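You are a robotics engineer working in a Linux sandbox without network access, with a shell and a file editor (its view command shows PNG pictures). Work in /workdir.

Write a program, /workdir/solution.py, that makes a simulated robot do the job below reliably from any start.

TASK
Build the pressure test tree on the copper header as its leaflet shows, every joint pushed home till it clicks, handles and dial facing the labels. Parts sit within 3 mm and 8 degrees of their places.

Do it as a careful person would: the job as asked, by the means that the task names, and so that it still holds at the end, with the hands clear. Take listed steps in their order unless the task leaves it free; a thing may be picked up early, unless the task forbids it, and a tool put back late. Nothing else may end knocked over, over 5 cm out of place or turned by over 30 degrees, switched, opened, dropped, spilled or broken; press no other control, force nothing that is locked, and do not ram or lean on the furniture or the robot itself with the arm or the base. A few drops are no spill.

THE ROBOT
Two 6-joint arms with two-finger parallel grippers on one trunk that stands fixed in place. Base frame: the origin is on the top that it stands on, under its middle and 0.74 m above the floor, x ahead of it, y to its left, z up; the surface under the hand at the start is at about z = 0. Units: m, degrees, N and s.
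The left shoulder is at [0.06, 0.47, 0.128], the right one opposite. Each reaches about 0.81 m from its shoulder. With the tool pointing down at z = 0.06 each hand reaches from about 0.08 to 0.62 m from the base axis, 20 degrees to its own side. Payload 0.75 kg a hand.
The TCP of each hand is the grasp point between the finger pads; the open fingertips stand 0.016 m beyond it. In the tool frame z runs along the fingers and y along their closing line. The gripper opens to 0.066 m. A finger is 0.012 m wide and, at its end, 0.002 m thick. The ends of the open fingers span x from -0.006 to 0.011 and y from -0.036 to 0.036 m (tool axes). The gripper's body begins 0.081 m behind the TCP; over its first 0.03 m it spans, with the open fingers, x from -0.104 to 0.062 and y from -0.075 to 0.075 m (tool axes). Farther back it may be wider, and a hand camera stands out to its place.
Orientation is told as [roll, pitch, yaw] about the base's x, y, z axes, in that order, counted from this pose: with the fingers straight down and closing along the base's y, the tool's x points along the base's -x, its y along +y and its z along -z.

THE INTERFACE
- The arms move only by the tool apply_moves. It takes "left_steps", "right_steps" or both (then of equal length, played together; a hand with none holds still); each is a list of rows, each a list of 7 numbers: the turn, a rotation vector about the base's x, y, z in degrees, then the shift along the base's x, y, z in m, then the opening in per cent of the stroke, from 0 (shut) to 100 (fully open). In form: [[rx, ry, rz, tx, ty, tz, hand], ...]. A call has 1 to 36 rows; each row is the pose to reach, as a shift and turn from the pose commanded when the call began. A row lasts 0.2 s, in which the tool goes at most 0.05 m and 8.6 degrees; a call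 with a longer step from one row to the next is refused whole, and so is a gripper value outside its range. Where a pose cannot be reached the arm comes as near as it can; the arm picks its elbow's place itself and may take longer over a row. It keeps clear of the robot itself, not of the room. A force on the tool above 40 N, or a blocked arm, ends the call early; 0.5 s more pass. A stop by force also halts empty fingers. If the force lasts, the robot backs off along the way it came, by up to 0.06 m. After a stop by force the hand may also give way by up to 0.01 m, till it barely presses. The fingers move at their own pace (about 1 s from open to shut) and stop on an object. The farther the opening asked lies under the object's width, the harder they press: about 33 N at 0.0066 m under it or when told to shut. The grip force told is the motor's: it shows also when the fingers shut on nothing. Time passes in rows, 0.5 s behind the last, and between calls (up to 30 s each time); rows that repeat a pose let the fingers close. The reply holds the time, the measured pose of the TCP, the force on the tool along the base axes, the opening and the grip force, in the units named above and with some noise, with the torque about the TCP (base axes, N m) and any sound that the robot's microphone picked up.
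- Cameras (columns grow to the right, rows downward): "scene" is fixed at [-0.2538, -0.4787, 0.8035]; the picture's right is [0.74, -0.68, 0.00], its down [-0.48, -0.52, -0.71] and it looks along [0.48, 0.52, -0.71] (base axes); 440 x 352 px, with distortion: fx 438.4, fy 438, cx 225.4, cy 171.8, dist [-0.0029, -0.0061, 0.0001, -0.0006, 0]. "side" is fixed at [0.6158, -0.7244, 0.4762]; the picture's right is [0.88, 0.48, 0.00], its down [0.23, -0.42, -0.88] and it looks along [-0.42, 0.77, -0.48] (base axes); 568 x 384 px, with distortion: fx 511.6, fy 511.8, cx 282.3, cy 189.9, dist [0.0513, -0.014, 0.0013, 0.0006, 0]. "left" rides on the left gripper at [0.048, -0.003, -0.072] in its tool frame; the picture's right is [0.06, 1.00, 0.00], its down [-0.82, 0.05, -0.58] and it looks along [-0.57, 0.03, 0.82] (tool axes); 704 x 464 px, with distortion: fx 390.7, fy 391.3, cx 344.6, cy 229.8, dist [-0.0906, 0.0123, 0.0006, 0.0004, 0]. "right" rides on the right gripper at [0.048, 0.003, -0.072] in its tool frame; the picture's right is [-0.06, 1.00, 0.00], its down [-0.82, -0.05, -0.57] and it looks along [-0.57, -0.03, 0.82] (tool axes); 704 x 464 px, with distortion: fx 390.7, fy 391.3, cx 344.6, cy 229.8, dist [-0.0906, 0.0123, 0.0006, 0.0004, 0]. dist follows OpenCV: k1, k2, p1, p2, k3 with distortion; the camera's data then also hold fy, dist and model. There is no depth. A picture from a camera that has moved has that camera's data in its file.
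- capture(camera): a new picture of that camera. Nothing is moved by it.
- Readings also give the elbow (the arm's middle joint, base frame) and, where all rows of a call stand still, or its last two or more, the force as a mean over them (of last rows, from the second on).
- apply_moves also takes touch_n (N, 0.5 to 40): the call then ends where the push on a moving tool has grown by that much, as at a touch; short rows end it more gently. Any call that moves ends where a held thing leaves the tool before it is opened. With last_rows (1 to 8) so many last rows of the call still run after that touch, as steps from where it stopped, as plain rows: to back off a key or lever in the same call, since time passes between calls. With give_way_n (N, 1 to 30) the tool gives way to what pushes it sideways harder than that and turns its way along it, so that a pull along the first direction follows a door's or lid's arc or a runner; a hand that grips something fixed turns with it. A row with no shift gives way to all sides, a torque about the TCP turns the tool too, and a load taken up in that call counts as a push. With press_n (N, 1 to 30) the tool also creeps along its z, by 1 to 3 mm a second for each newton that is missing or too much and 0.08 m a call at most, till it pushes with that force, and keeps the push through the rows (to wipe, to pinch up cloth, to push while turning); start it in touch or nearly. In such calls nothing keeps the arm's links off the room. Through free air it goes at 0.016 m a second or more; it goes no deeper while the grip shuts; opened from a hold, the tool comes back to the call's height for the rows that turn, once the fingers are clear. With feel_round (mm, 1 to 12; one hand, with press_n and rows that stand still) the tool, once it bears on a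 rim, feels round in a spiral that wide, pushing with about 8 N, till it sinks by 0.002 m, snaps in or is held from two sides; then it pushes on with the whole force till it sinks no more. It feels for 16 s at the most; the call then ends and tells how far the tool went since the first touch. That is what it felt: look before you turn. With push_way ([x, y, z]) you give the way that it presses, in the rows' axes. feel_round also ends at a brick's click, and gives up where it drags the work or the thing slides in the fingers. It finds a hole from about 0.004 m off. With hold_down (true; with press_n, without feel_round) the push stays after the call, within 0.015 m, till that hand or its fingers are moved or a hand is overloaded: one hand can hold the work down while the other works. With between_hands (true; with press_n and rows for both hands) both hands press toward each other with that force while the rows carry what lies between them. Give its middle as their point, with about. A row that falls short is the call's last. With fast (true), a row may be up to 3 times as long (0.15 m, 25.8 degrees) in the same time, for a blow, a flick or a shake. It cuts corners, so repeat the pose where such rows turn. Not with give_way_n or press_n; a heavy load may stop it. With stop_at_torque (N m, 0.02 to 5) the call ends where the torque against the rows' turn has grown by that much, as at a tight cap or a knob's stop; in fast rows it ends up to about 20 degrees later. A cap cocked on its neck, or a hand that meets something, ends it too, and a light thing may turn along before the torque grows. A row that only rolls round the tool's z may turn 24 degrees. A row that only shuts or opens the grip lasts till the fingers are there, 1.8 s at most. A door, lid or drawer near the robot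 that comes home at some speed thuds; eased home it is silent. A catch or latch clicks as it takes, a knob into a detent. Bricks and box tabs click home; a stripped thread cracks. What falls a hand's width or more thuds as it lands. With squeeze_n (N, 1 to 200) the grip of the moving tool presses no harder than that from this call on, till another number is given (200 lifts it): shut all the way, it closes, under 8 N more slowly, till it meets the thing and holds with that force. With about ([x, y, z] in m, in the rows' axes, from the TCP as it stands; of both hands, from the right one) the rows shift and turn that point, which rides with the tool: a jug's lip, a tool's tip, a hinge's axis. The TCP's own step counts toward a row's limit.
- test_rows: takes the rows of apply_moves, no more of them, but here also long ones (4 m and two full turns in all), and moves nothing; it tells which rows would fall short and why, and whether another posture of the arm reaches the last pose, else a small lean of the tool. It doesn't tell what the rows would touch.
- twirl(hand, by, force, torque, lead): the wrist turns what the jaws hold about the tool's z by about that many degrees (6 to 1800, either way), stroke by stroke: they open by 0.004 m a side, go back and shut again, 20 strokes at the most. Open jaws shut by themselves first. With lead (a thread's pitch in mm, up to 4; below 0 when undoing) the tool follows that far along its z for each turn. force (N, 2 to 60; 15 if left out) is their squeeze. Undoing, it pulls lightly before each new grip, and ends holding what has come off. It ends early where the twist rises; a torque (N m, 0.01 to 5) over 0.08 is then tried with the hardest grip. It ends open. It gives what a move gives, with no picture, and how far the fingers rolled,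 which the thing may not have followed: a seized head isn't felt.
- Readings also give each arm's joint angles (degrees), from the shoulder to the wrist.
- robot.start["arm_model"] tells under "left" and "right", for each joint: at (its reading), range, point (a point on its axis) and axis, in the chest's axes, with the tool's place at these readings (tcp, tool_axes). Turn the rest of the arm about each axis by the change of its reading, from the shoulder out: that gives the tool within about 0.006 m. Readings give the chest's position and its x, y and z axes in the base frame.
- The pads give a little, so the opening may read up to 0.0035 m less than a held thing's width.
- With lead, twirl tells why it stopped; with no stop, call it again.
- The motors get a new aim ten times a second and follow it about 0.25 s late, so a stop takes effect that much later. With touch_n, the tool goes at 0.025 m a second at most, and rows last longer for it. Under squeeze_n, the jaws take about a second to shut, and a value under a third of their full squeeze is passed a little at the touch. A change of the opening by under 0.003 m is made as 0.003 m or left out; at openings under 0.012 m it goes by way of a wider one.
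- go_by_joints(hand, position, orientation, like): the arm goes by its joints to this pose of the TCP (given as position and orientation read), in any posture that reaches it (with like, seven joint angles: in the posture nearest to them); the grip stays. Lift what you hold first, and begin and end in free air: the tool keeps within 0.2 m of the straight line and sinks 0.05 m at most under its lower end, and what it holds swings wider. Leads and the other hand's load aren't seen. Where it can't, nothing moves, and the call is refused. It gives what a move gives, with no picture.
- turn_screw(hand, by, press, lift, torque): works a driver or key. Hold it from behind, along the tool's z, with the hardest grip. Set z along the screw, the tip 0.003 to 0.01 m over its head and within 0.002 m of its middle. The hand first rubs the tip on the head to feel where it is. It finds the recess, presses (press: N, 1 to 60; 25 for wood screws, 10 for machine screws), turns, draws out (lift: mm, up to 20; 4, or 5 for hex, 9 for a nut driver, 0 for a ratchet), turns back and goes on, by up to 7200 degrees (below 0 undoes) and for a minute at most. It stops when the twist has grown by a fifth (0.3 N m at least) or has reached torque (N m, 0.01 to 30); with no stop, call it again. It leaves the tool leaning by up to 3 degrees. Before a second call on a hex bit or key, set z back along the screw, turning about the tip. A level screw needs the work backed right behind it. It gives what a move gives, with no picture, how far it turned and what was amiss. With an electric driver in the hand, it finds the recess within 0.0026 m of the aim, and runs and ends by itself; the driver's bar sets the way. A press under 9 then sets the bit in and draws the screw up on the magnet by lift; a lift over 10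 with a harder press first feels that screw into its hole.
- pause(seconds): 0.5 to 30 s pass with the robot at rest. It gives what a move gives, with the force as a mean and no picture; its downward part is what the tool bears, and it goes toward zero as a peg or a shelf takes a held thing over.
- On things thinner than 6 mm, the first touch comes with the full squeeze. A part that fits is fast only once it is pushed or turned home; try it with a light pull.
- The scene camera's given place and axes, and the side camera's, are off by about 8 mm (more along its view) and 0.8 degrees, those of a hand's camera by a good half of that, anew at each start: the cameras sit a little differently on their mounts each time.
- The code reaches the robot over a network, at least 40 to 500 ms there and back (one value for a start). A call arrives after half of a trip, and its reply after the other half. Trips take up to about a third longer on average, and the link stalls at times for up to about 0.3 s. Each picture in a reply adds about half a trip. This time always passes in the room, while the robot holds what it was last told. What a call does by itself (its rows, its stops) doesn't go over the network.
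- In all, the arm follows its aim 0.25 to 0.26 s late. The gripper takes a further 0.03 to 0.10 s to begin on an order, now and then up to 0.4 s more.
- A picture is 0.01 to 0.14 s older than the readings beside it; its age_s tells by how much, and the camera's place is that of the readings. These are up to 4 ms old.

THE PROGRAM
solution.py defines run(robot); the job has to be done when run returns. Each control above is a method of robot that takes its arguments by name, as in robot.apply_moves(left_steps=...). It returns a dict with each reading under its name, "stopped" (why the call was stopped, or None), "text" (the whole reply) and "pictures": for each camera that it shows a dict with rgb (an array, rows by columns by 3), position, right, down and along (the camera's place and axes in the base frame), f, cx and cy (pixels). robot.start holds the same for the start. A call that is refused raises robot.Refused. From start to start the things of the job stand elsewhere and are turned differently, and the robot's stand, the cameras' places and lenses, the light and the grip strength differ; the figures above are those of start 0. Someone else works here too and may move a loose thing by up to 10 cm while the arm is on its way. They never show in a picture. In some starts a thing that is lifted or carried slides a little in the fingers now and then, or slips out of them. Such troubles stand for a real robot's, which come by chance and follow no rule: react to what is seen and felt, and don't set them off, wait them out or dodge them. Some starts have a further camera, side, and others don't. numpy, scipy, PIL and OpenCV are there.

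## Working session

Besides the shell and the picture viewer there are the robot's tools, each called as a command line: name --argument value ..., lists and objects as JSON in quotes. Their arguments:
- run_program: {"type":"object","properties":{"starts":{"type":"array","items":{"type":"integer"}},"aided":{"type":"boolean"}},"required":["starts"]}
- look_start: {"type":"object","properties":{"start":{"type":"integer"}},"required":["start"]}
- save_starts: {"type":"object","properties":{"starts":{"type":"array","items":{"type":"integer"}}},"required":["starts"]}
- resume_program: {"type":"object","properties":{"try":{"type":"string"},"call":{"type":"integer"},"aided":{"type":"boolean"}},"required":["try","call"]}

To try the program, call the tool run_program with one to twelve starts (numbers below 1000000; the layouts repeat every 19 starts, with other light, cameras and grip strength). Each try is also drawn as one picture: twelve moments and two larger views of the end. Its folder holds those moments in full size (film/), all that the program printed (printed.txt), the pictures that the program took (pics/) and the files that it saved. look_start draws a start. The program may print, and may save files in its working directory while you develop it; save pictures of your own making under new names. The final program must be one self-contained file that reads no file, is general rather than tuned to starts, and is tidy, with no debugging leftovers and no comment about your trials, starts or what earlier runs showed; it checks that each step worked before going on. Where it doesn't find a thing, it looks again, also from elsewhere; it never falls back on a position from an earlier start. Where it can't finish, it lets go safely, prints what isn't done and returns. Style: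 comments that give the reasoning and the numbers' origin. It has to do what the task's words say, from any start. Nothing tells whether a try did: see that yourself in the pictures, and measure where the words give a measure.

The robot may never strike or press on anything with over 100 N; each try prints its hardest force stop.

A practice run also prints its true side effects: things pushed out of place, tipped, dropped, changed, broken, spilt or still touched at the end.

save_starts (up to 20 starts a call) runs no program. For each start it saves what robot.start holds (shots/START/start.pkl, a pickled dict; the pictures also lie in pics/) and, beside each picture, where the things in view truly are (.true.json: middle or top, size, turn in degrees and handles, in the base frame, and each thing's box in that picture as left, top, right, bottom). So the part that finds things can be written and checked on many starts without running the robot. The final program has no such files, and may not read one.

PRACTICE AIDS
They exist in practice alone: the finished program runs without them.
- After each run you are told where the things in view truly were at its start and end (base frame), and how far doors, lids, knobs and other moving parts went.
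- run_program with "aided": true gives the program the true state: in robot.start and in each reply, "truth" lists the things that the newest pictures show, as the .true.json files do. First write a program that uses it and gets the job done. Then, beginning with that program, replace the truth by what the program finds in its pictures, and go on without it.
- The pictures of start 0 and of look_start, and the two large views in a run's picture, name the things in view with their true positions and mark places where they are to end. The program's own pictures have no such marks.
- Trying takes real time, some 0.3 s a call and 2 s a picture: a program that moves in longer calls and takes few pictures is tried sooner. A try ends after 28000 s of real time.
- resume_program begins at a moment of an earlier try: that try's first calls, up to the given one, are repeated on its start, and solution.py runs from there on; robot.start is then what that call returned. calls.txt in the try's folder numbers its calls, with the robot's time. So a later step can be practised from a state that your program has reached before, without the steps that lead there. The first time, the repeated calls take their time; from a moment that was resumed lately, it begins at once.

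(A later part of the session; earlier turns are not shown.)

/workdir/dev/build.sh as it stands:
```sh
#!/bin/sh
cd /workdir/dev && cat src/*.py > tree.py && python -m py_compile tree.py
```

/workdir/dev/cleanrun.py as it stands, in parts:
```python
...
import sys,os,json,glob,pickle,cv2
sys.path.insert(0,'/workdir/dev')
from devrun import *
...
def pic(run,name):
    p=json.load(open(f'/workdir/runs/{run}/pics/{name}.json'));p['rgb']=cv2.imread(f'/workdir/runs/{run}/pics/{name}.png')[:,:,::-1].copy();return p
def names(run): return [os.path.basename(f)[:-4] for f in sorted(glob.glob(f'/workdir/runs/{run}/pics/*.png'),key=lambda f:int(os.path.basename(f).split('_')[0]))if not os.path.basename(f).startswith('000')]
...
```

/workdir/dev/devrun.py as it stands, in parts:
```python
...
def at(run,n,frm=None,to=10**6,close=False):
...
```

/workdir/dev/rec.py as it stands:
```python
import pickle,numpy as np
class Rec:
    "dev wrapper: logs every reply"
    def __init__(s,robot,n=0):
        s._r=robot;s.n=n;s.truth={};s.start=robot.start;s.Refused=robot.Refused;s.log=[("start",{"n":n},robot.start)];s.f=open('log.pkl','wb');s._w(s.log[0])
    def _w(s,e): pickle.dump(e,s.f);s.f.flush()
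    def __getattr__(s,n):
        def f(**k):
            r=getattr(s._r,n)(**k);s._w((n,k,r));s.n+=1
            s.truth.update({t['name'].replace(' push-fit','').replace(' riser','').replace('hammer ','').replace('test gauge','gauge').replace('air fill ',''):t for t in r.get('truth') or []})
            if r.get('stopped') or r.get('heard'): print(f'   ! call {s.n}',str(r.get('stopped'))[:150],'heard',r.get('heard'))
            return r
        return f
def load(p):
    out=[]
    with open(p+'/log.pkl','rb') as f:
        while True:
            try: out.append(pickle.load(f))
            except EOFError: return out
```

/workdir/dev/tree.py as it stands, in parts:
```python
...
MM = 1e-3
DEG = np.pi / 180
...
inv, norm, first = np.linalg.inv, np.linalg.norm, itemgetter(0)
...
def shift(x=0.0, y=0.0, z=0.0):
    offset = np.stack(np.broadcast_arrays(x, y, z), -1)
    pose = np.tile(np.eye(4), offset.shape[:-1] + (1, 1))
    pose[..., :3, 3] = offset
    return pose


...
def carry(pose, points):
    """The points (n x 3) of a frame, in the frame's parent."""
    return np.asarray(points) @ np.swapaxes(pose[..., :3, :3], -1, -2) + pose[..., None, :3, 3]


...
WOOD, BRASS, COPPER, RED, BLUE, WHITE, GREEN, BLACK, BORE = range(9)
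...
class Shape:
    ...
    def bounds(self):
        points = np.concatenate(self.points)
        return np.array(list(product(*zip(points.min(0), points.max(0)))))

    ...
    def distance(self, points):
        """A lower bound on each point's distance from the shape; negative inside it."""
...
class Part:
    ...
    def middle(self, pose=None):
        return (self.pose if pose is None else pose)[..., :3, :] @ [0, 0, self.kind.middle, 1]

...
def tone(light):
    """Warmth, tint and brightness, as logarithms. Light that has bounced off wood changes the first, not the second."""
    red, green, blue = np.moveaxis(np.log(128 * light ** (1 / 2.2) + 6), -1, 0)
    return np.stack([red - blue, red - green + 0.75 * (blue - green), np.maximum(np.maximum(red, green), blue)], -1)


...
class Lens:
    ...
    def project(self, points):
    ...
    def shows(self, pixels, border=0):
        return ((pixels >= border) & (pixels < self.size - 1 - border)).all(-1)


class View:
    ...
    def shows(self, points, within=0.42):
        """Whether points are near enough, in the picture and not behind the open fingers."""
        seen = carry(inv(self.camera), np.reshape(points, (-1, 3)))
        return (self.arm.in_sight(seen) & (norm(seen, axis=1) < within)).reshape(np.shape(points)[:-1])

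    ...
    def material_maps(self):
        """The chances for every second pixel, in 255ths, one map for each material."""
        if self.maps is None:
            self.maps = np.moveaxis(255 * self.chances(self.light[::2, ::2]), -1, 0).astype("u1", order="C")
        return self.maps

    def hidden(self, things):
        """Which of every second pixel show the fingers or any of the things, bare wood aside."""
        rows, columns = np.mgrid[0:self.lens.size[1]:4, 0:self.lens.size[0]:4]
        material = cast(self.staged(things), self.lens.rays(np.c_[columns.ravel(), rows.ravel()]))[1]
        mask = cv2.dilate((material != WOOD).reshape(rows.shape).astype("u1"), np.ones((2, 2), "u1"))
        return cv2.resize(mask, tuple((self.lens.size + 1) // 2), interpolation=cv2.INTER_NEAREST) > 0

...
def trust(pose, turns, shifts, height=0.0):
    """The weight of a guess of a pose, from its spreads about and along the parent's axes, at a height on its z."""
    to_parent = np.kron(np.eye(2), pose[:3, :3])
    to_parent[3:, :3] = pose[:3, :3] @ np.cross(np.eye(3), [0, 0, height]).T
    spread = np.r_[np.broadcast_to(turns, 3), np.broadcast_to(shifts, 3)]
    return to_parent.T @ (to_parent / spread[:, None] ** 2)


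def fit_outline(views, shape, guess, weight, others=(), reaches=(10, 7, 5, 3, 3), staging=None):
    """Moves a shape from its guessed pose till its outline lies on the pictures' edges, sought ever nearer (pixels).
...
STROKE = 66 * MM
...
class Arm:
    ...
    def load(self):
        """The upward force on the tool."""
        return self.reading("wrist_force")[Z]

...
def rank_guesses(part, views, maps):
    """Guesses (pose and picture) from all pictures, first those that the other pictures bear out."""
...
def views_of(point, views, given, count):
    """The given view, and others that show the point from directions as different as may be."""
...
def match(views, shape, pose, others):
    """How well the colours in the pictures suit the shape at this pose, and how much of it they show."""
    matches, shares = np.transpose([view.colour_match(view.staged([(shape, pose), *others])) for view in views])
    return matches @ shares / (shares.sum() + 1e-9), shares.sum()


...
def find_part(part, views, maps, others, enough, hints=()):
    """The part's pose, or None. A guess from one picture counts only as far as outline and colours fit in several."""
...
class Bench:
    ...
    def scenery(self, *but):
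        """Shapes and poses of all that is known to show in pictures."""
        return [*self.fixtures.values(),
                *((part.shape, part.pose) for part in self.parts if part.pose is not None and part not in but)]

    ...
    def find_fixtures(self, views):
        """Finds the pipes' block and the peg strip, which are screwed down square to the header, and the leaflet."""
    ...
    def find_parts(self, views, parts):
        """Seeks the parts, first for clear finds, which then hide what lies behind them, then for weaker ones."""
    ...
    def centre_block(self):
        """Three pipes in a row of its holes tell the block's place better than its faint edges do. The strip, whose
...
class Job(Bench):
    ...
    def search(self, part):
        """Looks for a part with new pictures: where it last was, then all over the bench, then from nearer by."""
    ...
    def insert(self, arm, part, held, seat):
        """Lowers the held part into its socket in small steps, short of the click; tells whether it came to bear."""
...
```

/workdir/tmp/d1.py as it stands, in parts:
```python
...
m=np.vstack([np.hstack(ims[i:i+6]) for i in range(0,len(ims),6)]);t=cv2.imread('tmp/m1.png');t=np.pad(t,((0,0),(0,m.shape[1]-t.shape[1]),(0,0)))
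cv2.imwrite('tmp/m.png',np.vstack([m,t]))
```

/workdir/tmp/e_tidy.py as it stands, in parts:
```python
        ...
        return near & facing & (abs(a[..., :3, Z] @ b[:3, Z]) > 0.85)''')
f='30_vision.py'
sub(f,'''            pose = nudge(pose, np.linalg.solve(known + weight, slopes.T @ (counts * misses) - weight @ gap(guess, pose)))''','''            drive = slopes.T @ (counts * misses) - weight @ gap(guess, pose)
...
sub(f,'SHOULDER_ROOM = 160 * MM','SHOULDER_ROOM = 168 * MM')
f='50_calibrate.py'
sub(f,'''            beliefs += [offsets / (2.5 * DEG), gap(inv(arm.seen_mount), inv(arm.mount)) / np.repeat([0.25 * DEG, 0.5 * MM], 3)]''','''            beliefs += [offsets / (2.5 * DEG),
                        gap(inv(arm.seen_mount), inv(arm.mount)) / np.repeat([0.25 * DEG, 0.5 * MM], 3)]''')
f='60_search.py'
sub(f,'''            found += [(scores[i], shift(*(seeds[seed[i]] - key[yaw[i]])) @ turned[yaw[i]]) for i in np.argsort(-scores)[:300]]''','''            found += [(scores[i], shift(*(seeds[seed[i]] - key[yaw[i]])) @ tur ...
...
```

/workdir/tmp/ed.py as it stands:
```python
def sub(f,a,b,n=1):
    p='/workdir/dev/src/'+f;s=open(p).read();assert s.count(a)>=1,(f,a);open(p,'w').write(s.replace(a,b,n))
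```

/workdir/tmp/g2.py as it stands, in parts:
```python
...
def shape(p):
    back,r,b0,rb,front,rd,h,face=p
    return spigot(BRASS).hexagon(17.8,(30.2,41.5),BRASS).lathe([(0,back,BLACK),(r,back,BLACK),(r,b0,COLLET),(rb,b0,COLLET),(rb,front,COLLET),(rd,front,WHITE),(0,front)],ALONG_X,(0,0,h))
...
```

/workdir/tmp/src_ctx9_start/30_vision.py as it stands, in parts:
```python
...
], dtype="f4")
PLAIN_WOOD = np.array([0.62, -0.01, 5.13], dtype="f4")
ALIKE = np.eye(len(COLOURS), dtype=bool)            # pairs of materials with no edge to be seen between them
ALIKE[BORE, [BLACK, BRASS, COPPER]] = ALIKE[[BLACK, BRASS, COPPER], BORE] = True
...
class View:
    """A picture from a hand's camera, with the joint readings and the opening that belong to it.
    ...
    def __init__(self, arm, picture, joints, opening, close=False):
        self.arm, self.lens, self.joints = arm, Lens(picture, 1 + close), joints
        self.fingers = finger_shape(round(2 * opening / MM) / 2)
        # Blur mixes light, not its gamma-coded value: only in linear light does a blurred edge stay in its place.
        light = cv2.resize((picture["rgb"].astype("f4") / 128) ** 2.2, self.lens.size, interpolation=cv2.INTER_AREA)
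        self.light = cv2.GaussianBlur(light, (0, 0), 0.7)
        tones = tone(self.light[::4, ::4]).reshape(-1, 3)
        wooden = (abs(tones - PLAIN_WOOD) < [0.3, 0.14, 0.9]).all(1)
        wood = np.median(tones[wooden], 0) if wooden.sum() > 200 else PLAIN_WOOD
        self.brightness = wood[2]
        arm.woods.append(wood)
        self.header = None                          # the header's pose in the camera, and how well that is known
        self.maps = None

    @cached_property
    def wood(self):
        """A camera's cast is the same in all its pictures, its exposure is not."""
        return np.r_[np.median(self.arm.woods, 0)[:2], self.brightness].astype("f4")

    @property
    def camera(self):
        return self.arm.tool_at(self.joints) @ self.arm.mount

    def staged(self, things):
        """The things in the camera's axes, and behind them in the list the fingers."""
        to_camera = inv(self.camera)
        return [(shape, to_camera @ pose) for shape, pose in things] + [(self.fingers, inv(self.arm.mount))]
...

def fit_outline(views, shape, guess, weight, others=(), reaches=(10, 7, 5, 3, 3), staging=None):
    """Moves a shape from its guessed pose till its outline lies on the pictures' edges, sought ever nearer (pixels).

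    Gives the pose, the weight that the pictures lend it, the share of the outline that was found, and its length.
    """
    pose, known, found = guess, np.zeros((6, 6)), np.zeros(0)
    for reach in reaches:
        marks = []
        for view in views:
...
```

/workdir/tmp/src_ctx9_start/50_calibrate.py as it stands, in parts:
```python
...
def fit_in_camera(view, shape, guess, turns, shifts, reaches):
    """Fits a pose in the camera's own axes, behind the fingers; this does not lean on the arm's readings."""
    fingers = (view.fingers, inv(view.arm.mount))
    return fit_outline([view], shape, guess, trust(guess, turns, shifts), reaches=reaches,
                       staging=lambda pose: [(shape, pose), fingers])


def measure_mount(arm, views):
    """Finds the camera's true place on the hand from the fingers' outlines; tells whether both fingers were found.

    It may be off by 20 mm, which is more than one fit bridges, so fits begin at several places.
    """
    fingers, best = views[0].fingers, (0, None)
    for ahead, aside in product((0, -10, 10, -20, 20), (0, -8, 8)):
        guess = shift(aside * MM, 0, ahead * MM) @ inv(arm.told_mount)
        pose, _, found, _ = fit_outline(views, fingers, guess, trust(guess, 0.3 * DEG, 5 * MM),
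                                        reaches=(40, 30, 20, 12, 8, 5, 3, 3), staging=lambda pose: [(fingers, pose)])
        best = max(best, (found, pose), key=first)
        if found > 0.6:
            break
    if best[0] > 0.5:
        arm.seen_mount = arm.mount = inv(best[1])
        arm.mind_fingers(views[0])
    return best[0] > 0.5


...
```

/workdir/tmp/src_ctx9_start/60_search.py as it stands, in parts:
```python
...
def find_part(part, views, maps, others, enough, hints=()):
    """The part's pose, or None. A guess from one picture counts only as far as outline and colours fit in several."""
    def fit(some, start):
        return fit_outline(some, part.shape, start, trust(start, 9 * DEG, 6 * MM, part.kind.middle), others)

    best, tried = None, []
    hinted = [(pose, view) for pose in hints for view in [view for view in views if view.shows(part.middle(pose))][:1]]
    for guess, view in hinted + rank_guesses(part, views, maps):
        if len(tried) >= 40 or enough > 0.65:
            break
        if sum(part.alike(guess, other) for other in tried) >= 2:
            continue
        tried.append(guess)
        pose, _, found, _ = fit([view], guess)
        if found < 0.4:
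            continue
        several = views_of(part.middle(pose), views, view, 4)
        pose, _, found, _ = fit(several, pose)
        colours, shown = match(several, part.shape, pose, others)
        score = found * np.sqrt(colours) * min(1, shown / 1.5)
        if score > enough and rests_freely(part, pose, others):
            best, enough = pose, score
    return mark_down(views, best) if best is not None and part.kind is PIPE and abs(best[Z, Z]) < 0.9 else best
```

save_starts --starts '[5000,5001,5002,5003,5004,5005,5006,5007,5008,5009,5010,5011,5012,5013,5014,5015,5016,5017,5018,5019]'

```text
shots/5000: start.pkl, pics/000_scene.true.json, pics/000_right.true.json, pics/000_left.true.json, pics/000_side.true.json
shots/5001: start.pkl, pics/000_scene.true.json, pics/000_right.true.json, pics/000_left.true.json, pics/000_side.true.json
shots/5002: start.pkl, pics/000_scene.true.json, pics/000_right.true.json, pics/000_left.true.json, pics/000_side.true.json
shots/5003: start.pkl, pics/000_scene.true.json, pics/000_right.true.json, pics/000_left.true.json, pics/000_side.true.json
shots/5004: start.pkl, pics/000_scene.true.json, pics/000_right.true.json, pics/000_left.true.json, pics/000_side.true.json
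shots/5005: start.pkl, pics/000_scene.true.json, pics/000_right.true.json, pics/000_left.true.json, pics/000_side.true.json
shots/5006: start.pkl, pics/000_scene.true.json, pics/000_right.true.json, pics/000_left.true.json, pics/000_side.true.json
shots/5007: start.pkl, pics/000_scene.true.json, pics/000_right.true.json, pics/000_left.true.json, pics/000_side.true.json
shots/5008: start.pkl, pics/000_scene.true.json, pics/000_right.true.json, pics/000_left.true.json, pics/000_side.true.json
shots/5009: start.pkl, pics/000_scene.true.json, pics/000_right.true.json, pics/000_left.true.json, pics/000_side.true.json
shots/5010: start.pkl, pics/000_scene.true.json, pics/000_right.true.json, pics/000_left.true.json, pics/000_side.true.json
shots/5011: start.pkl, pics/000_scene.true.json, pics/000_right.true.json, pics/000_left.true.json, pics/000_side.true.json
shots/5012: start.pkl, pics/000_scene.true.json, pics/000_right.true.json, pics/000_left.true.json, pics/000_side.true.json
shots/5013: start.pkl, pics/000_scene.true.json, pics/000_right.true.json, pics/000_left.true.json, pics/000_side.true.json
shots/5014: start.pkl, pics/000_scene.true.json, pics/000_right.true.json, pics/000_left.true.json, pics/000_side.true.json
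shots/5015: start.pkl, pics/000_scene.true.json, pics/000_right.true.json, pics/000_left.true.json, pics/000_side.true.json
shots/5016: start.pkl, pics/000_scene.true.json, pics/000_right.true.json, pics/000_left.true.json, pics/000_side.true.json
shots/5017: start.pkl, pics/000_scene.true.json, pics/000_right.true.json, pics/000_left.true.json, pics/000_side.true.json
shots/5018: start.pkl, pics/000_scene.true.json, pics/000_right.true.json, pics/000_left.true.json, pics/000_side.true.json
shots/5019: start.pkl, pics/000_scene.true.json, pics/000_right.true.json, pics/000_left.true.json, pics/000_side.true.json
```

```bash
cd /workdir; ls shots | tr '\n' ' '; ls shots/5000 shots/5000/pics; du -sh shots
```

```text
0 1 10 11 12 13 14 15 16 17 18 2 3 4 5 5000 5001 5002 5003 5004 5005 5006 5007 5008 5009 5010 5011 5012 5013 5014 5015 5016 5017 5018 5019 6 7 8 9 shots/5000:
pics
start.pkl

shots/5000/pics:
000_left.json
000_left.png
000_left.true.json
000_right.json
000_right.png
000_right.true.json
000_scene.json
000_scene.png
000_scene.true.json
000_side.json
000_side.png
000_side.true.json
173M	shots
```

save_starts --starts '[5020,5021,5022,5023,5024,5025,5026,5027,5028,5029,5030,5031,5032,5033,5034,5035,5036,5037,5038,5039]'

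```text
shots/5020: start.pkl, pics/000_scene.true.json, pics/000_right.true.json, pics/000_left.true.json, pics/000_side.true.json
shots/5021: start.pkl, pics/000_scene.true.json, pics/000_right.true.json, pics/000_left.true.json, pics/000_side.true.json
shots/5022: start.pkl, pics/000_scene.true.json, pics/000_right.true.json, pics/000_left.true.json, pics/000_side.true.json
shots/5023: start.pkl, pics/000_scene.true.json, pics/000_right.true.json, pics/000_left.true.json, pics/000_side.true.json
shots/5024: start.pkl, pics/000_scene.true.json, pics/000_right.true.json, pics/000_left.true.json, pics/000_side.true.json
shots/5025: start.pkl, pics/000_scene.true.json, pics/000_right.true.json, pics/000_left.true.json, pics/000_side.true.json
shots/5026: start.pkl, pics/000_scene.true.json, pics/000_right.true.json, pics/000_left.true.json, pics/000_side.true.json
shots/5027: start.pkl, pics/000_scene.true.json, pics/000_right.true.json, pics/000_left.true.json, pics/000_side.true.json
shots/5028: start.pkl, pics/000_scene.true.json, pics/000_right.true.json, pics/000_left.true.json, pics/000_side.true.json
shots/5029: start.pkl, pics/000_scene.true.json, pics/000_right.true.json, pics/000_left.true.json, pics/000_side.true.json
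shots/5030: start.pkl, pics/000_scene.true.json, pics/000_right.true.json, pics/000_left.true.json, pics/000_side.true.json
shots/5031: start.pkl, pics/000_scene.true.json, pics/000_right.true.json, pics/000_left.true.json, pics/000_side.true.json
shots/5032: start.pkl, pics/000_scene.true.json, pics/000_right.true.json, pics/000_left.true.json, pics/000_side.true.json
shots/5033: start.pkl, pics/000_scene.true.json, pics/000_right.true.json, pics/000_left.true.json, pics/000_side.true.json
shots/5034: start.pkl, pics/000_scene.true.json, pics/000_right.true.json, pics/000_left.true.json, pics/000_side.true.json
shots/5035: start.pkl, pics/000_scene.true.json, pics/000_right.true.json, pics/000_left.true.json, pics/000_side.true.json
shots/5036: start.pkl, pics/000_scene.true.json, pics/000_right.true.json, pics/000_left.true.json, pics/000_side.true.json
shots/5037: start.pkl, pics/000_scene.true.json, pics/000_right.true.json, pics/000_left.true.json, pics/000_side.true.json
shots/5038: start.pkl, pics/000_scene.true.json, pics/000_right.true.json, pics/000_left.true.json, pics/000_side.true.json
shots/5039: start.pkl, pics/000_scene.true.json, pics/000_right.true.json, pics/000_left.true.json, pics/000_side.true.json
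```

save_starts --starts '[5040,5041,5042,5043,5044,5045,5046,5047,5048,5049,5050,5051,5052,5053,5054,5055,5056,5057,5058,5059]'

```text
shots/5040: start.pkl, pics/000_scene.true.json, pics/000_right.true.json, pics/000_left.true.json, pics/000_side.true.json
shots/5041: start.pkl, pics/000_scene.true.json, pics/000_right.true.json, pics/000_left.true.json, pics/000_side.true.json
shots/5042: start.pkl, pics/000_scene.true.json, pics/000_right.true.json, pics/000_left.true.json, pics/000_side.true.json
shots/5043: start.pkl, pics/000_scene.true.json, pics/000_right.true.json, pics/000_left.true.json, pics/000_side.true.json
shots/5044: start.pkl, pics/000_scene.true.json, pics/000_right.true.json, pics/000_left.true.json, pics/000_side.true.json
shots/5045: start.pkl, pics/000_scene.true.json, pics/000_right.true.json, pics/000_left.true.json, pics/000_side.true.json
shots/5046: start.pkl, pics/000_scene.true.json, pics/000_right.true.json, pics/000_left.true.json, pics/000_side.true.json
shots/5047: start.pkl, pics/000_scene.true.json, pics/000_right.true.json, pics/000_left.true.json, pics/000_side.true.json
shots/5048: start.pkl, pics/000_scene.true.json, pics/000_right.true.json, pics/000_left.true.json, pics/000_side.true.json
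shots/5049: start.pkl, pics/000_scene.true.json, pics/000_right.true.json, pics/000_left.true.json, pics/000_side.true.json
shots/5050: start.pkl, pics/000_scene.true.json, pics/000_right.true.json, pics/000_left.true.json, pics/000_side.true.json
shots/5051: start.pkl, pics/000_scene.true.json, pics/000_right.true.json, pics/000_left.true.json, pics/000_side.true.json
shots/5052: start.pkl, pics/000_scene.true.json, pics/000_right.true.json, pics/000_left.true.json, pics/000_side.true.json
shots/5053: start.pkl, pics/000_scene.true.json, pics/000_right.true.json, pics/000_left.true.json, pics/000_side.true.json
shots/5054: start.pkl, pics/000_scene.true.json, pics/000_right.true.json, pics/000_left.true.json, pics/000_side.true.json
shots/5055: start.pkl, pics/000_scene.true.json, pics/000_right.true.json, pics/000_left.true.json, pics/000_side.true.json
shots/5056: start.pkl, pics/000_scene.true.json, pics/000_right.true.json, pics/000_left.true.json, pics/000_side.true.json
shots/5057: start.pkl, pics/000_scene.true.json, pics/000_right.true.json, pics/000_left.true.json, pics/000_side.true.json
shots/5058: start.pkl, pics/000_scene.true.json, pics/000_right.true.json, pics/000_left.true.json, pics/000_side.true.json
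shots/5059: start.pkl, pics/000_scene.true.json, pics/000_right.true.json, pics/000_left.true.json, pics/000_side.true.json
```

save_starts --starts '[5060,5061,5062,5063,5064,5065,5066,5067,5068,5069,5070,5071,5072,5073,5074,5075,5076,5077,5078,5079]'

```text
shots/5060: start.pkl, pics/000_scene.true.json, pics/000_right.true.json, pics/000_left.true.json, pics/000_side.true.json
shots/5061: start.pkl, pics/000_scene.true.json, pics/000_right.true.json, pics/000_left.true.json, pics/000_side.true.json
shots/5062: start.pkl, pics/000_scene.true.json, pics/000_right.true.json, pics/000_left.true.json, pics/000_side.true.json
shots/5063: start.pkl, pics/000_scene.true.json, pics/000_right.true.json, pics/000_left.true.json, pics/000_side.true.json
shots/5064: start.pkl, pics/000_scene.true.json, pics/000_right.true.json, pics/000_left.true.json, pics/000_side.true.json
shots/5065: start.pkl, pics/000_scene.true.json, pics/000_right.true.json, pics/000_left.true.json, pics/000_side.true.json
shots/5066: start.pkl, pics/000_scene.true.json, pics/000_right.true.json, pics/000_left.true.json, pics/000_side.true.json
shots/5067: start.pkl, pics/000_scene.true.json, pics/000_right.true.json, pics/000_left.true.json, pics/000_side.true.json
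shots/5068: start.pkl, pics/000_scene.true.json, pics/000_right.true.json, pics/000_left.true.json, pics/000_side.true.json
shots/5069: start.pkl, pics/000_scene.true.json, pics/000_right.true.json, pics/000_left.true.json, pics/000_side.true.json
shots/5070: start.pkl, pics/000_scene.true.json, pics/000_right.true.json, pics/000_left.true.json, pics/000_side.true.json
shots/5071: start.pkl, pics/000_scene.true.json, pics/000_right.true.json, pics/000_left.true.json, pics/000_side.true.json
shots/5072: start.pkl, pics/000_scene.true.json, pics/000_right.true.json, pics/000_left.true.json, pics/000_side.true.json
shots/5073: start.pkl, pics/000_scene.true.json, pics/000_right.true.json, pics/000_left.true.json, pics/000_side.true.json
shots/5074: start.pkl, pics/000_scene.true.json, pics/000_right.true.json, pics/000_left.true.json, pics/000_side.true.json
shots/5075: start.pkl, pics/000_scene.true.json, pics/000_right.true.json, pics/000_left.true.json, pics/000_side.true.json
shots/5076: start.pkl, pics/000_scene.true.json, pics/000_right.true.json, pics/000_left.true.json, pics/000_side.true.json
shots/5077: start.pkl, pics/000_scene.true.json, pics/000_right.true.json, pics/000_left.true.json, pics/000_side.true.json
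shots/5078: start.pkl, pics/000_scene.true.json, pics/000_right.true.json, pics/000_left.true.json, pics/000_side.true.json
shots/5079: start.pkl, pics/000_scene.true.json, pics/000_right.true.json, pics/000_left.true.json, pics/000_side.true.json
```

```bash
cd /workdir && export OMP_NUM_THREADS=1 OPENBLAS_NUM_THREADS=1 && cat > tmp/d3.py <<'EOF'
import sys,glob,os;sys.path.insert(0,'/workdir/dev')
from cleanrun import *
def tones(rgb):
    l=cv2.GaussianBlur((rgb.astype('f4')/128)**2.2,(0,0),.7);return tone(l[::4,::4]).reshape(-1,3)
R=[]
for f in sorted(glob.glob('shots/5???/pics/000_[lr]*t.png'))+sorted(glob.glob('runs/034_start41/pics/000_[lr]*t.png')):
    im=cv2.imread(f);t=tones(im[:,:,::-1]);b=t[t[:,2]>np.percentile(t[:,2],35)];g=cv2.cvtColor(im,cv2.COLOR_BGR2GRAY).astype('f4')
    noise=np.median(abs(cv2.Laplacian(g,-1)));sharp=np.percentile(abs(cv2.Laplacian(cv2.GaussianBlur(g,(0,0),.8),-1)),99.5)/np.percentile(g,70)
    R.append((f,np.r_[np.median(b,0),noise,sharp,(im.max(2)>250).mean()],im))
A=np.array([r[1] for r in R]);print(np.percentile(A,[0,2,10,50,90,98,100],axis=0))
ims=[]
for k,n in enumerate(('warm','tint','bright','noise','sharp')):
    o=np.argsort(A[:,k])
    for i in (*o[:3],*o[-3:]):
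        im=cv2.resize(R[i][2],None,fx=.3,fy=.3,interpolation=cv2.INTER_AREA);cv2.putText(im,f"{R[i][0].split('/')[1][-4:]}{R[i][0].split('_')[-1][0]} {n} {A[i,k]:.2f}",(2,132),0,.45,(0,255,0),1);ims.append(im)
cv2.imwrite('tmp/m.png',np.vstack([np.hstack(ims[i:i+6]) for i in range(0,len(ims),6)]))
EOF
python tmp/d3.py
```

```text
[[ 0.42 -0.08  4.81  2.    0.12  0.  ]
 [ 0.46 -0.06  4.89  2.    0.13  0.  ]
 [ 0.51 -0.04  4.97  2.    0.17  0.  ]
 [ 0.6  -0.01  5.15  3.    0.24  0.  ]
 [ 0.68  0.02  5.31  5.    0.34  0.07]
 [ 0.71  0.03  5.44  6.    0.38  0.15]
 [ 0.94  0.12  5.5   6.    0.49  0.26]]
```

View /workdir/tmp/m.png

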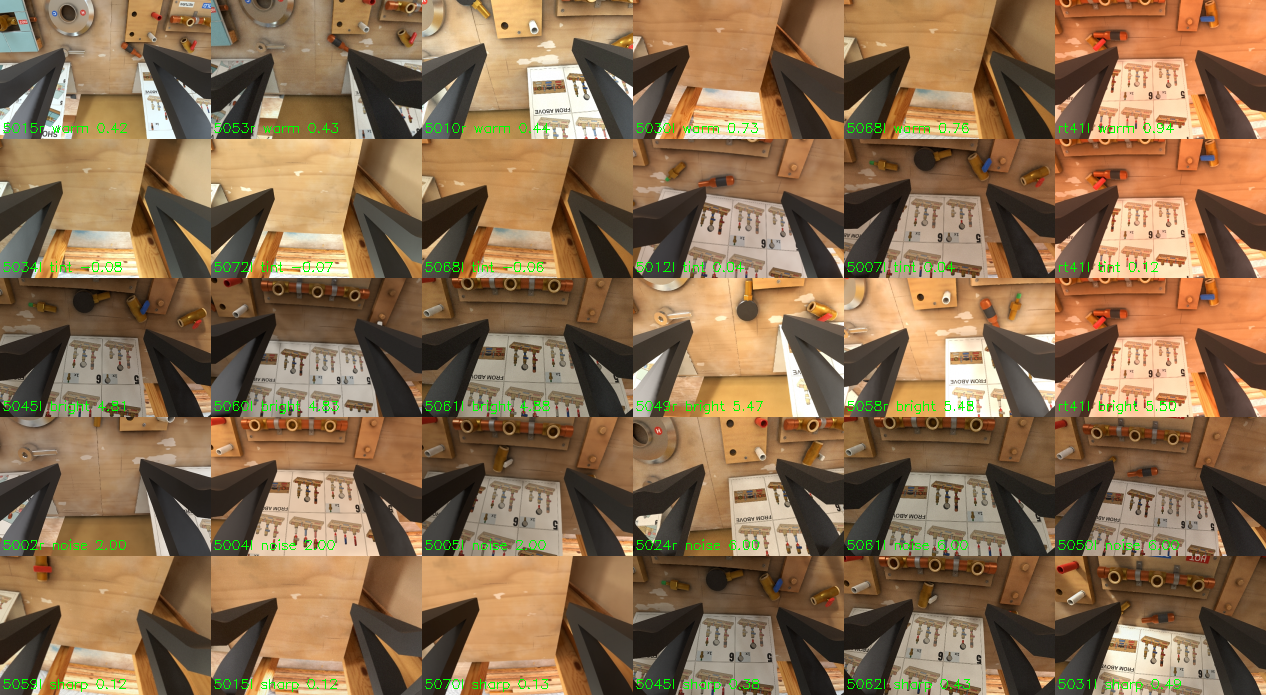

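```bash
cd /workdir && export OMP_NUM_THREADS=1 OPENBLAS_NUM_THREADS=1 && cat > tmp/e9.py <<'EOF'
import sys;sys.path.insert(0,'/workdir/tmp')
from ed import sub
sub('30_vision.py','''PLAIN_WOOD = np.array([0.62, -0.01, 5.13], dtype="f4")
''','''# The bench's own tone: where it may lie, whatever the cast, and how far it strays within one camera's pictures.
ANY_WOOD, ONE_WOOD = np.array([[0.8, 0, 5.13], [0.55, 0.3, 0.9]]), np.array([0.3, 0.14, 0.9])
''')
sub('30_vision.py','''        tones = tone(self.light[::4, ::4]).reshape(-1, 3)
        wooden = (abs(tones - PLAIN_WOOD) < [0.3, 0.14, 0.9]).all(1)
        wood = np.median(tones[wooden], 0) if wooden.sum() > 200 else PLAIN_WOOD
        self.brightness = wood[2]
        arm.woods.append(wood)
''','''        arm.woods.append(self.median_tone(self.median_tone(*ANY_WOOD), ONE_WOOD))
''')
sub('30_vision.py','''    @cached_property
    def wood(self):
        """A camera's cast is the same in all its pictures, its exposure is not."""
        return np.r_[np.median(self.arm.woods, 0)[:2], self.brightness].astype("f4")
''','''    def median_tone(self, about, within):
        tones = tone(self.light[::4, ::4]).reshape(-1, 3)
        near = (abs(tones - about) < within).all(1)
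        return np.median(tones[near], 0) if near.sum() > 200 else about

    @cached_property
    def wood(self):
        """The bench's tone. A camera's cast is the same in all its pictures, its exposure is not."""
        usual = np.median(self.arm.woods, 0)
        return np.r_[usual[:2], self.median_tone(usual, ONE_WOOD)[2]].astype("f4")
''')
EOF
python tmp/e9.py && sh dev/build.sh && cat > tmp/d4.py <<'EOF'
import sys,glob,os;sys.path.insert(0,'/workdir/dev')
from cleanrun import *
R=pickle.load(open('tmp/casts.pkl','rb'));D=[]
class A: pass
for _,run,h,a,b,c in R:
    arm=A();arm.woods=[]
    for n in [n for n in names(run)[:45] if h in n][:12]: View(arm,pic(run,n),None,STROKE)
    w=np.median(arm.woods,0);D.append(w-a)
    if abs(w-a).max()>.04: print(run,h,a,w)
print(np.mean(D,0),np.std(D,0))
EOF
python tmp/d4.py
```

```text
030_start10 right [ 0.44 -0.04  5.17] [ 0.38 -0.04  5.2 ]
032_start116 right [ 0.47 -0.01  5.3 ] [ 0.41 -0.01  5.32]
032_start112 right [ 0.51 -0.02  5.23] [ 0.47 -0.02  5.23]
030_start2 right [ 0.54 -0.03  5.46] [ 0.52 -0.04  5.52]
034_start41 left [0.64 0.12 5.43] [1.   0.13 5.34]
[-0.  0.  0.] [0.04 0.   0.01]
```

```bash
cd /workdir && export OMP_NUM_THREADS=1 OPENBLAS_NUM_THREADS=1 && cat > tmp/d5.py <<'EOF'
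import sys,glob,os,re;sys.path.insert(0,'/workdir/dev')
from devrun import *
fb=tree.find_border;C=[]
def spy(*a):
    r=fb(*a);C.append(round(float(r[1]),2));return r
tree.find_border=spy
for d in sorted(sum((glob.glob('runs/'+p) for p in sys.argv[2:]),[])):
    run=os.path.basename(d)
    if not os.path.exists(d+'/log.pkl'): continue
    n=int(re.search(r'== prepared: call (\d+)',open(d+'/log.txt').read())[1])
    job,views,truth=at(run,n,frm=0,to=n);views=views[2:]
    for a in job.arms: a.woods=a.woods[-sum(v.arm is a for v in views)-1:]
    old=[p.name for p in job.parts if p.pose is None]
    job.fixtures={k:v for k,v in job.fixtures.items() if k in('trunk','header')};C.clear();job.find_fixtures(views)
    line=f"{run} {C}"
    if sys.argv[1]=='parts':
        for p in job.parts: p.pose=None
        job.find_parts(views,job.parts);job.centre_block();T=shift(.3,round(job.header[1,3]/.05)*.05)@inv(job.header)
        e=[None if p.pose is None else norm(carry(T@p.pose,[p.shape.bounds.mean(0)])[0]-truth[p.name]['centre'])/MM for p in job.parts]
        line+=f" was missing {old} err "+' '.join('-' if x is None else f'{x:.0f}' for x in e)
    print(line,flush=True)
EOF
python tmp/d5.py parts '034_start41'; time python tmp/d5.py fix '03[034]_*'
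```

```text
034_start41 [0.24, 0.3, 0.88] was missing ['red valve', 'white valve', 'gauge'] err 1 1 1 1 1 3 1 - 2
030_start10 [0.3, 0.31, 0.86]
030_start11 [0.28, 0.32, 0.87]
030_start12 [0.34, 0.37, 0.81]
030_start13 [0.26, 0.36, 0.87]
030_start14 [0.3, 0.34, 0.8]
030_start15 [0.39, 0.38, 0.74]
030_start16 [0.42, 0.22, 0.81]
030_start17 [0.37, 0.34, 0.77]
030_start2 [0.29, 0.22, 0.87]
030_start25 [0.26, 0.32, 0.77]
030_start5 [0.34, 0.35, 0.9]
030_start9 [0.29, 0.37, 0.86]
033_start112 [0.35, 0.33, 0.74]
033_start116 [0.33, 0.29, 0.89]
033_start134 [0.43, 0.37, 0.77]
034_start36 [0.34, 0.26, 0.75]
034_start37 [0.39, 0.36, 0.9]
034_start38 [0.29, 0.37, 0.86]
034_start39 [0.32, 0.32, 0.76]
034_start40 [0.39, 0.34, 0.88]
034_start41 [0.24, 0.3, 0.88]
034_start42 [0.46, 0.39, 0.86]
034_start43 [0.31, 0.29, 0.84]
034_start44 [0.38, 0.34, 0.74]
034_start45 [0.27, 0.3, 0.86]
034_start46 [0.36, 0.35, 0.87]
034_start47 [0.32, 0.33, 0.86]
real	0m51.370s
user	0m49.714s
sys	0m2.422s
```

```bash
cd /workdir && export OMP_NUM_THREADS=1 OPENBLAS_NUM_THREADS=1 && cat > tmp/d6.py <<'EOF'
import sys,glob,os,re;sys.path.insert(0,'/workdir/dev')
from devrun import *
job,views,truth=at('034_start41',108,frm=0,to=108);views=views[2:]
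for a in job.arms: a.woods=a.woods[-sum(v.arm is a for v in views)-1:]
p=job.parts[7];print(truth['gauge']);c=np.array(truth['gauge']['centre'])+[.003,.004,0]
vs=[v for v in views if v.shows(c)];print(len(vs))
maps=[v.material_maps()*~v.hidden(job.scenery()) for v in views]
G=rank_guesses(p,views,maps);print(len(G));others=job.scenery()
for k,(g,v) in enumerate(G[:60]):
    if norm(p.middle(g)-c)<.05:
        fit=lambda some,start:fit_outline(some, p.shape, start, trust(start, 9 * DEG, 6 * MM, p.kind.middle), others)
        pose,_,f,_=fit([v],g);s=views_of(p.middle(pose),views,v,4);pose,_,f2,_=fit(s,pose);print(k,p.middle(pose)/MM,pose[:3,Z],pose[:3,X],round(f,2),round(f2,2),match(s,p.shape,pose,others))
ims=[]
for v in vs[:6]:
    u=v.lens.project(carry(inv(v.camera),[c]))[0].astype(int);P=lambda im:np.pad(im,((80,80),(80,80),(0,0)))[u[1]:u[1]+160,u[0]:u[0]+160]
    m=cv2.resize(np.dstack([v.material_maps()[k] for k in (BLACK,BRASS,COPPER)]),None,fx=2,fy=2)
    ims.append(cv2.resize(np.vstack([P(v.rgb[:,:,::-1]),P(m)]),None,fx=1.4,fy=1.4))
cv2.imwrite('tmp/m.png',np.hstack(ims))
EOF
python tmp/d6.py
```

```text
{'name': 'test gauge', 'centre': [0.221, -0.275, 0.011], 'size': [0.052, 0.022, 0.092], 'yaw': -58.0, 'tilt': 90, 'foot_top_z': [0.0, 0.022]}
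2
602
4 [ 211.07 -286.63   15.46] [-0.82 -0.57  0.03] [-0.57  0.82  0.02] 0.26 0.37 (np.float64(0.7316514301687217), np.float64(2.5469973890339426))
5 [ 211.99 -285.01   24.87] [-0.81 -0.55  0.2 ] [ 0.56 -0.83 -0.02] 0.29 0.26 (np.float64(0.5957459191247308), np.float64(2.4201101928374653))
8 [ 205.89 -274.86   23.41] [-0.91 -0.38  0.17] [-0.36  0.92  0.14] 0.27 0.32 (np.float64(0.7883201374260764), np.float64(3.0191597353245996))
9 [ 206.9  -272.29   24.95] [-0.92 -0.34  0.21] [ 0.32 -0.94 -0.11] 0.25 0.17 (np.float64(0.4029701302079226), np.float64(2.999728379209561))
14 [ 210.47 -284.03   12.05] [-0.85 -0.53 -0.02] [-0.02 -0.    1.  ] 0.89 0.64 (np.float64(0.8294467014950369), np.float64(3.6330807732929236))
15 [ 210.23 -283.95   14.73] [-0.85 -0.53  0.03] [-0.04  0.01 -1.  ] 0.53 0.29 (np.float64(0.2246328485056939), np.float64(3.6175211267605634))
17 [ 209.17 -283.75   15.13] [-0.85 -0.52  0.02] [ 0.52 -0.85  0.11] 0.38 0.28 (np.float64(0.5324321300328289), np.float64(3.617811972677936))
18 [ 210.12 -284.15   13.64] [-0.85 -0.53  0.01] [-0.53  0.85  0.01] 0.6 0.31 (np.float64(0.737748466654844), np.float64(3.604284007509814))
34 [ 204.16 -272.31   23.36] [-0.93 -0.33  0.16] [-0.34  0.94  0.  ] 0.35 0.33 (np.float64(0.8015436867471737), np.float64(2.8201754385964914))
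35 [ 203.3  -268.9    25.66] [-0.94 -0.24  0.24] [ 0.26 -0.97  0.04] 0.16 0.19 (np.float64(0.5303678998229457), np.float64(2.828358208955224))
36 [ 209.97 -284.3    12.47] [-0.85 -0.53 -0.02] [-0.04  0.02  1.  ] 0.28 0.71 (np.float64(0.8166130944235218), np.float64(2.8669950738916254))
37 [ 210.24 -284.12   14.74] [-0.85 -0.53  0.03] [-0.03  0.   -1.  ] 0.23 0.34 (np.float64(0.20781576269976595), np.float64(2.864951768488746))
38 [ 201.16 -268.82   12.44] [-0.96 -0.27  0.08] [-0.07 -0.04 -1.  ] 0.14 0.12 (np.float64(0.31247691517600473), np.float64(3.8448599151662997))
39 [ 207.43 -276.66    8.72] [-0.91 -0.41 -0.06] [-0.08  0.04  1.  ] 0.27 0.27 (np.float64(0.7732353273713817), np.float64(3.824130301746458))
50 [ 215.18 -285.67    6.74] [-0.77 -0.63 -0.11] [-0.1  -0.05  0.99] 0.14 0.39 (np.float64(0.8253928743866552), np.float64(3.5388294936527727))
51 [ 216.42 -291.79   11.07] [-0.71 -0.71 -0.06] [-0.    0.09 -1.  ] 0.07 0.17 (np.float64(0.3278555827777548), np.float64(3.538513588511027))
52 [ 221.49 -296.4    11.09] [-0.61 -0.79 -0.06] [ 0.08  0.02 -1.  ] 0.13 0.1 (np.float64(0.2138105402599916), np.float64(3.7007845786853824))
53 [ 219.04 -294.4    11.02] [-0.66 -0.74 -0.05] [-0.06 -0.02  1.  ] 0.12 0.18 (np.float64(0.6998522264841751), np.float64(3.656017132112264))
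```

View /workdir/tmp/m.png

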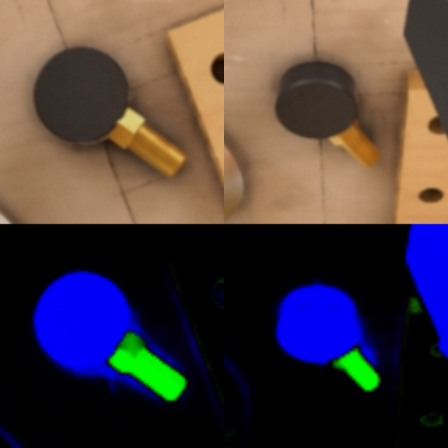

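```bash
cd /workdir && export OMP_NUM_THREADS=1 OPENBLAS_NUM_THREADS=1 && cat >> tmp/d6.py <<'EOF'
print('----')
print('direct',find_part(p,views,maps,others,.55) is not None)
job.fixtures={k:v for k,v in job.fixtures.items() if k in('trunk','header')};job.find_fixtures(views);print({k:v[1][:2,3]/MM for k,v in job.fixtures.items()})
rf=tree.rests_freely
def spy(part,pose,others):
    r=rf(part,pose,others)
    if part is p:
        skin=carry(pose,part.shape.skin);print('rests',r,p.middle(pose)/MM,skin[:,Z].min()/MM,[round(s.distance(carry(inv(a),skin)).min()/MM) for s,a in others])
    return r
tree.rests_freely=spy
for q in job.parts: q.pose=None
job.find_parts(views,job.parts);print(p.pose)
G=rank_guesses(p,views,[v.material_maps()*~v.hidden(job.scenery()) for v in views]);print([(k,*(p.middle(g)/MM).round()) for k,(g,v) in enumerate(G[:20])])
EOF
python tmp/d6.py | sed -n '/----/,$p' | sed 's/np.float64//g'
```

```text
----
direct True
{'trunk': array([0., 0.]), 'header': array([303.2 ,  54.17]), 'block': array([ 293.95, -167.8 ]), 'strip': array([292.95, 255.89]), 'leaflet': array([498.53,  60.12])}
None
[(0, (215.0), (-280.0), (25.0)), (1, (215.0), (-280.0), (25.0)), (2, (206.0), (-272.0), (25.0)), (3, (206.0), (-272.0), (25.0)), (4, (205.0), (-278.0), (11.0)), (5, (205.0), (-278.0), (11.0)), (6, (207.0), (-286.0), (25.0)), (7, (207.0), (-286.0), (25.0)), (8, (205.0), (-272.0), (25.0)), (9, (205.0), (-272.0), (25.0)), (10, (216.0), (-299.0), (11.0)), (11, (216.0), (-299.0), (11.0)), (12, (204.0), (-263.0), (11.0)), (13, (204.0), (-263.0), (11.0)), (14, (224.0), (-300.0), (11.0)), (15, (224.0), (-300.0), (11.0)), (16, (228.0), (-299.0), (11.0)), (17, (228.0), (-299.0), (11.0)), (18, (201.0), (-279.0), (11.0)), (19, (201.0), (-279.0), (11.0))]
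```

```bash
cd /workdir && export OMP_NUM_THREADS=1 OPENBLAS_NUM_THREADS=1 && cat > tmp/e9.py <<'EOF'
import sys;sys.path.insert(0,'/workdir/tmp')
from ed import sub
sub('60_search.py','''    def fit(some, start):
        return fit_outline(some, part.shape, start, trust(start, 9 * DEG, 6 * MM, part.kind.middle), others)
''','''    def fit(some, start, wider=()):
        weight = trust(start, 9 * DEG, 6 * MM, part.kind.middle)
        return fit_outline(some, part.shape, start, weight, others, (*wider, 10, 7, 5, 3, 3))
''')
sub('60_search.py','''        pose, _, found, _ = fit([view], guess)
        if found < 0.4:
            continue
''','''        pose, _, found, _ = fit([view], guess)
        if found < 0.4:                             # the colours may have placed it 10 mm off
            pose, _, found, _ = fit([view], guess, (20, 15))
        if found < 0.4:
            continue
''')
sub('30_vision.py','def fit_outline(views, shape, guess, weight, others=(), reaches=(10, 7, 5, 3, 3), staging=None):','def fit_outline(views, shape, guess, weight, others, reaches, staging=None):')
sub('50_calibrate.py','''    return fit_outline([view], shape, guess, trust(guess, turns, shifts), reaches=reaches,
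                       staging=lambda pose: [(shape, pose), fingers])
''','''    return fit_outline([view], shape, guess, trust(guess, turns, shifts), (), reaches,
                       lambda pose: [(shape, pose), fingers])
''')
sub('50_calibrate.py','''trust(guess, 0.3 * DEG, 5 * MM),
                                        reaches=(40, 30, 20, 12, 8, 5, 3, 3), staging=lambda pose: [(fingers, pose)])
''','''trust(guess, 0.3 * DEG, 5 * MM), (),
                                        (40, 30, 20, 12, 8, 5, 3, 3), lambda pose: [(fingers, pose)])
''')
EOF
python tmp/e9.py && sh dev/build.sh && time python tmp/d5.py parts '03[034]_*'
```

```text
030_start10 [0.3, 0.31, 0.86] was missing [] err 2 1 1 2 1 1 1 2 1
030_start11 [0.28, 0.32, 0.87] was missing [] err 1 1 0 1 1 0 2 2 0
030_start12 [0.34, 0.37, 0.81] was missing [] err 2 1 1 0 1 0 1 1 3
030_start13 [0.26, 0.36, 0.87] was missing [] err 2 2 1 1 1 1 1 0 1
030_start14 [0.3, 0.34, 0.8] was missing [] err 3 1 0 2 1 1 1 2 1
030_start15 [0.39, 0.38, 0.74] was missing [] err 2 1 1 1 1 1 1 2 0
030_start16 [0.42, 0.22, 0.81] was missing [] err 2 0 1 1 1 1 3 1 1
030_start17 [0.37, 0.34, 0.77] was missing [] err 2 2 0 2 2 2 1 2 1
030_start2 [0.29, 0.22, 0.87] was missing [] err 1 1 0 2 2 0 1 1 1
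030_start25 [0.26, 0.32, 0.77] was missing [] err 1 2 1 1 2 1 2 2 1
030_start5 [0.34, 0.35, 0.9] was missing [] err 2 1 3 2 2 1 2 1 1
030_start9 [0.29, 0.37, 0.86] was missing [] err 2 1 1 2 1 1 1 1 1
033_start112 [0.35, 0.33, 0.74] was missing [] err 2 2 1 1 1 1 3 2 1
033_start116 [0.33, 0.29, 0.89] was missing [] err 2 1 1 2 1 1 1 1 0
033_start134 [0.43, 0.37, 0.77] was missing [] err 1 1 1 2 0 2 1 2 1
034_start36 [0.34, 0.26, 0.75] was missing [] err 1 1 1 2 1 1 2 2 1
034_start37 [0.39, 0.36, 0.9] was missing [] err 1 1 1 1 1 1 2 1 1
034_start38 [0.29, 0.37, 0.86] was missing [] err 2 1 0 1 1 1 1 1 1
034_start39 [0.32, 0.32, 0.76] was missing [] err 1 2 1 1 2 2 1 1 1
034_start40 [0.39, 0.34, 0.88] was missing [] err 1 1 0 4 0 0 1 0 1
Still running in the background as job /tmp/bash_jobs.1000/df8a4106df1d (pid 4953).
```

```bash
cd /workdir && for s in 36 47; do grep -n -B7 -A3 "passed its limit" runs/034_start$s/log.txt | cut -c1-230; done | head -60
```

```text
169-  sight blue valve [-0.1 0.4 -0.2 -0.4 -0.4 0.2] 0.48 299 0.33
170-  at grasp [-0.2 -0.2 0.0 0.1 -0.3 0.0] [-0.7 1.5 0.3]
171-  grip 25.40 27.00
172-  in hand [-2.8 10.0 -2.7 6.3 3.4 10.3] 0.41 1.19
173-  in hand [-2.4 -8.8 3.1 -6.5 -1.2 -8.6] 0.46 1.15
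174-  in hand [0.3 -2.9 -0.5 -0.5 0.1 -1.9] 0.50 1.19
175-  insert [0.4 -0.3 23.7] -0.10 20.7/0 18.0/2 17.7/4 13.3/2 11.1/4 7.6/5 [-0.1 0.5 -0.3 -0.6 -1.3 7.6] [-2.1 -0.7 4.7]
176:   ! call 493 stopped in row 4 (left hand): the force on the tool passed its limit at 40 N (the readings are from after the stop); the commanded pose is now the mea heard None
177-  sight blue valve [0.9 -1.7 3.3 0.5 -0.6 0.1] 0.80 242 0.69
178-  socket [0.5 -0.6 7.7] 3.28 1.94
179-   truth ([0.292, 0.099, 0.141], -87.0, 2) seated True home False
--
247-  sight white valve [-3.0 -2.3 28.0 -0.0 -0.4 2.8] 0.62 1025 0.55
248-   truth ([0.292, 0.016, 0.141], -89.0, 4) seated True home False
249-== press white valve: call 624 t=1317 cpu=107
250-press left 8.00
251-  sight white valve [0.1 -0.4 -0.6 0.4 0.2 -0.0] 0.62 135 0.42
252-  socket [1.0 -0.3 8.9] 0.35 4.42
253-  over top [-0.1 -0.0 -0.4 -1.4 -0.1 -3.9] [2.3 -3.6 -0.3]
254:   ! call 643 stopped in row 3 (left hand): the force on the tool passed its limit at 40 N (the readings are from after the stop); the commanded pose is now the mea heard snap
255-pushed True (0 -0 -0|-4.1 3.2 1.0) (-2 3 -2|-4.2 4.0 -3.3) (-1 2 8|-3.9 3.1 -6.2) (-2 4 15|-3.3 2.2 -7.9) (-1 2 19|-3.0 1.8 -8.9) (1 -1 2|-2.2 2.0 -14.0)
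256-   truth ([0.293, 0.015, 0.132], -89.0, 1) seated True home True
257-== bring arrestor: call 646 t=1363 cpu=107
104-  socket [-0.6 0.1 10.0] 1.75 1.86
105-   truth ([0.291, 0.183, 0.144], 91.0, 174) seated True home False
106-== press red valve: call 321 t=577 cpu=64
107-press left 0.00
108-  sight red valve [2.3 -3.7 -1.4 0.4 -0.1 0.1] 0.64 213 0.52
109-  socket [-0.2 0.1 10.1] 0.29 5.32
110-  over top [-0.0 0.0 0.1 0.2 -1.4 -3.5] [0.5 -0.6 1.4]
111:   ! call 343 stopped in row 3 (left hand): the force on the tool passed its limit at 40 N (the readings are from after the stop); the commanded pose is now the mea heard None
112-pushed False (1 -0 2|-3.7 -4.8 -1.8) (-2 -0 8|-3.7 -3.1 -5.2) (-0 -2 16|-3.2 -3.9 -5.3) (0 -4 25|-3.5 -5.1 -5.7) (-2 -1 32|-3.2 -5.9 -5.8) (0 -0 1|-3.1 -6.0 -5.4)
113-   truth ([0.293, 0.185, 0.132], 90.0, 180) seated False home False
114-== search red valve: call 346 t=620 cpu=65
```

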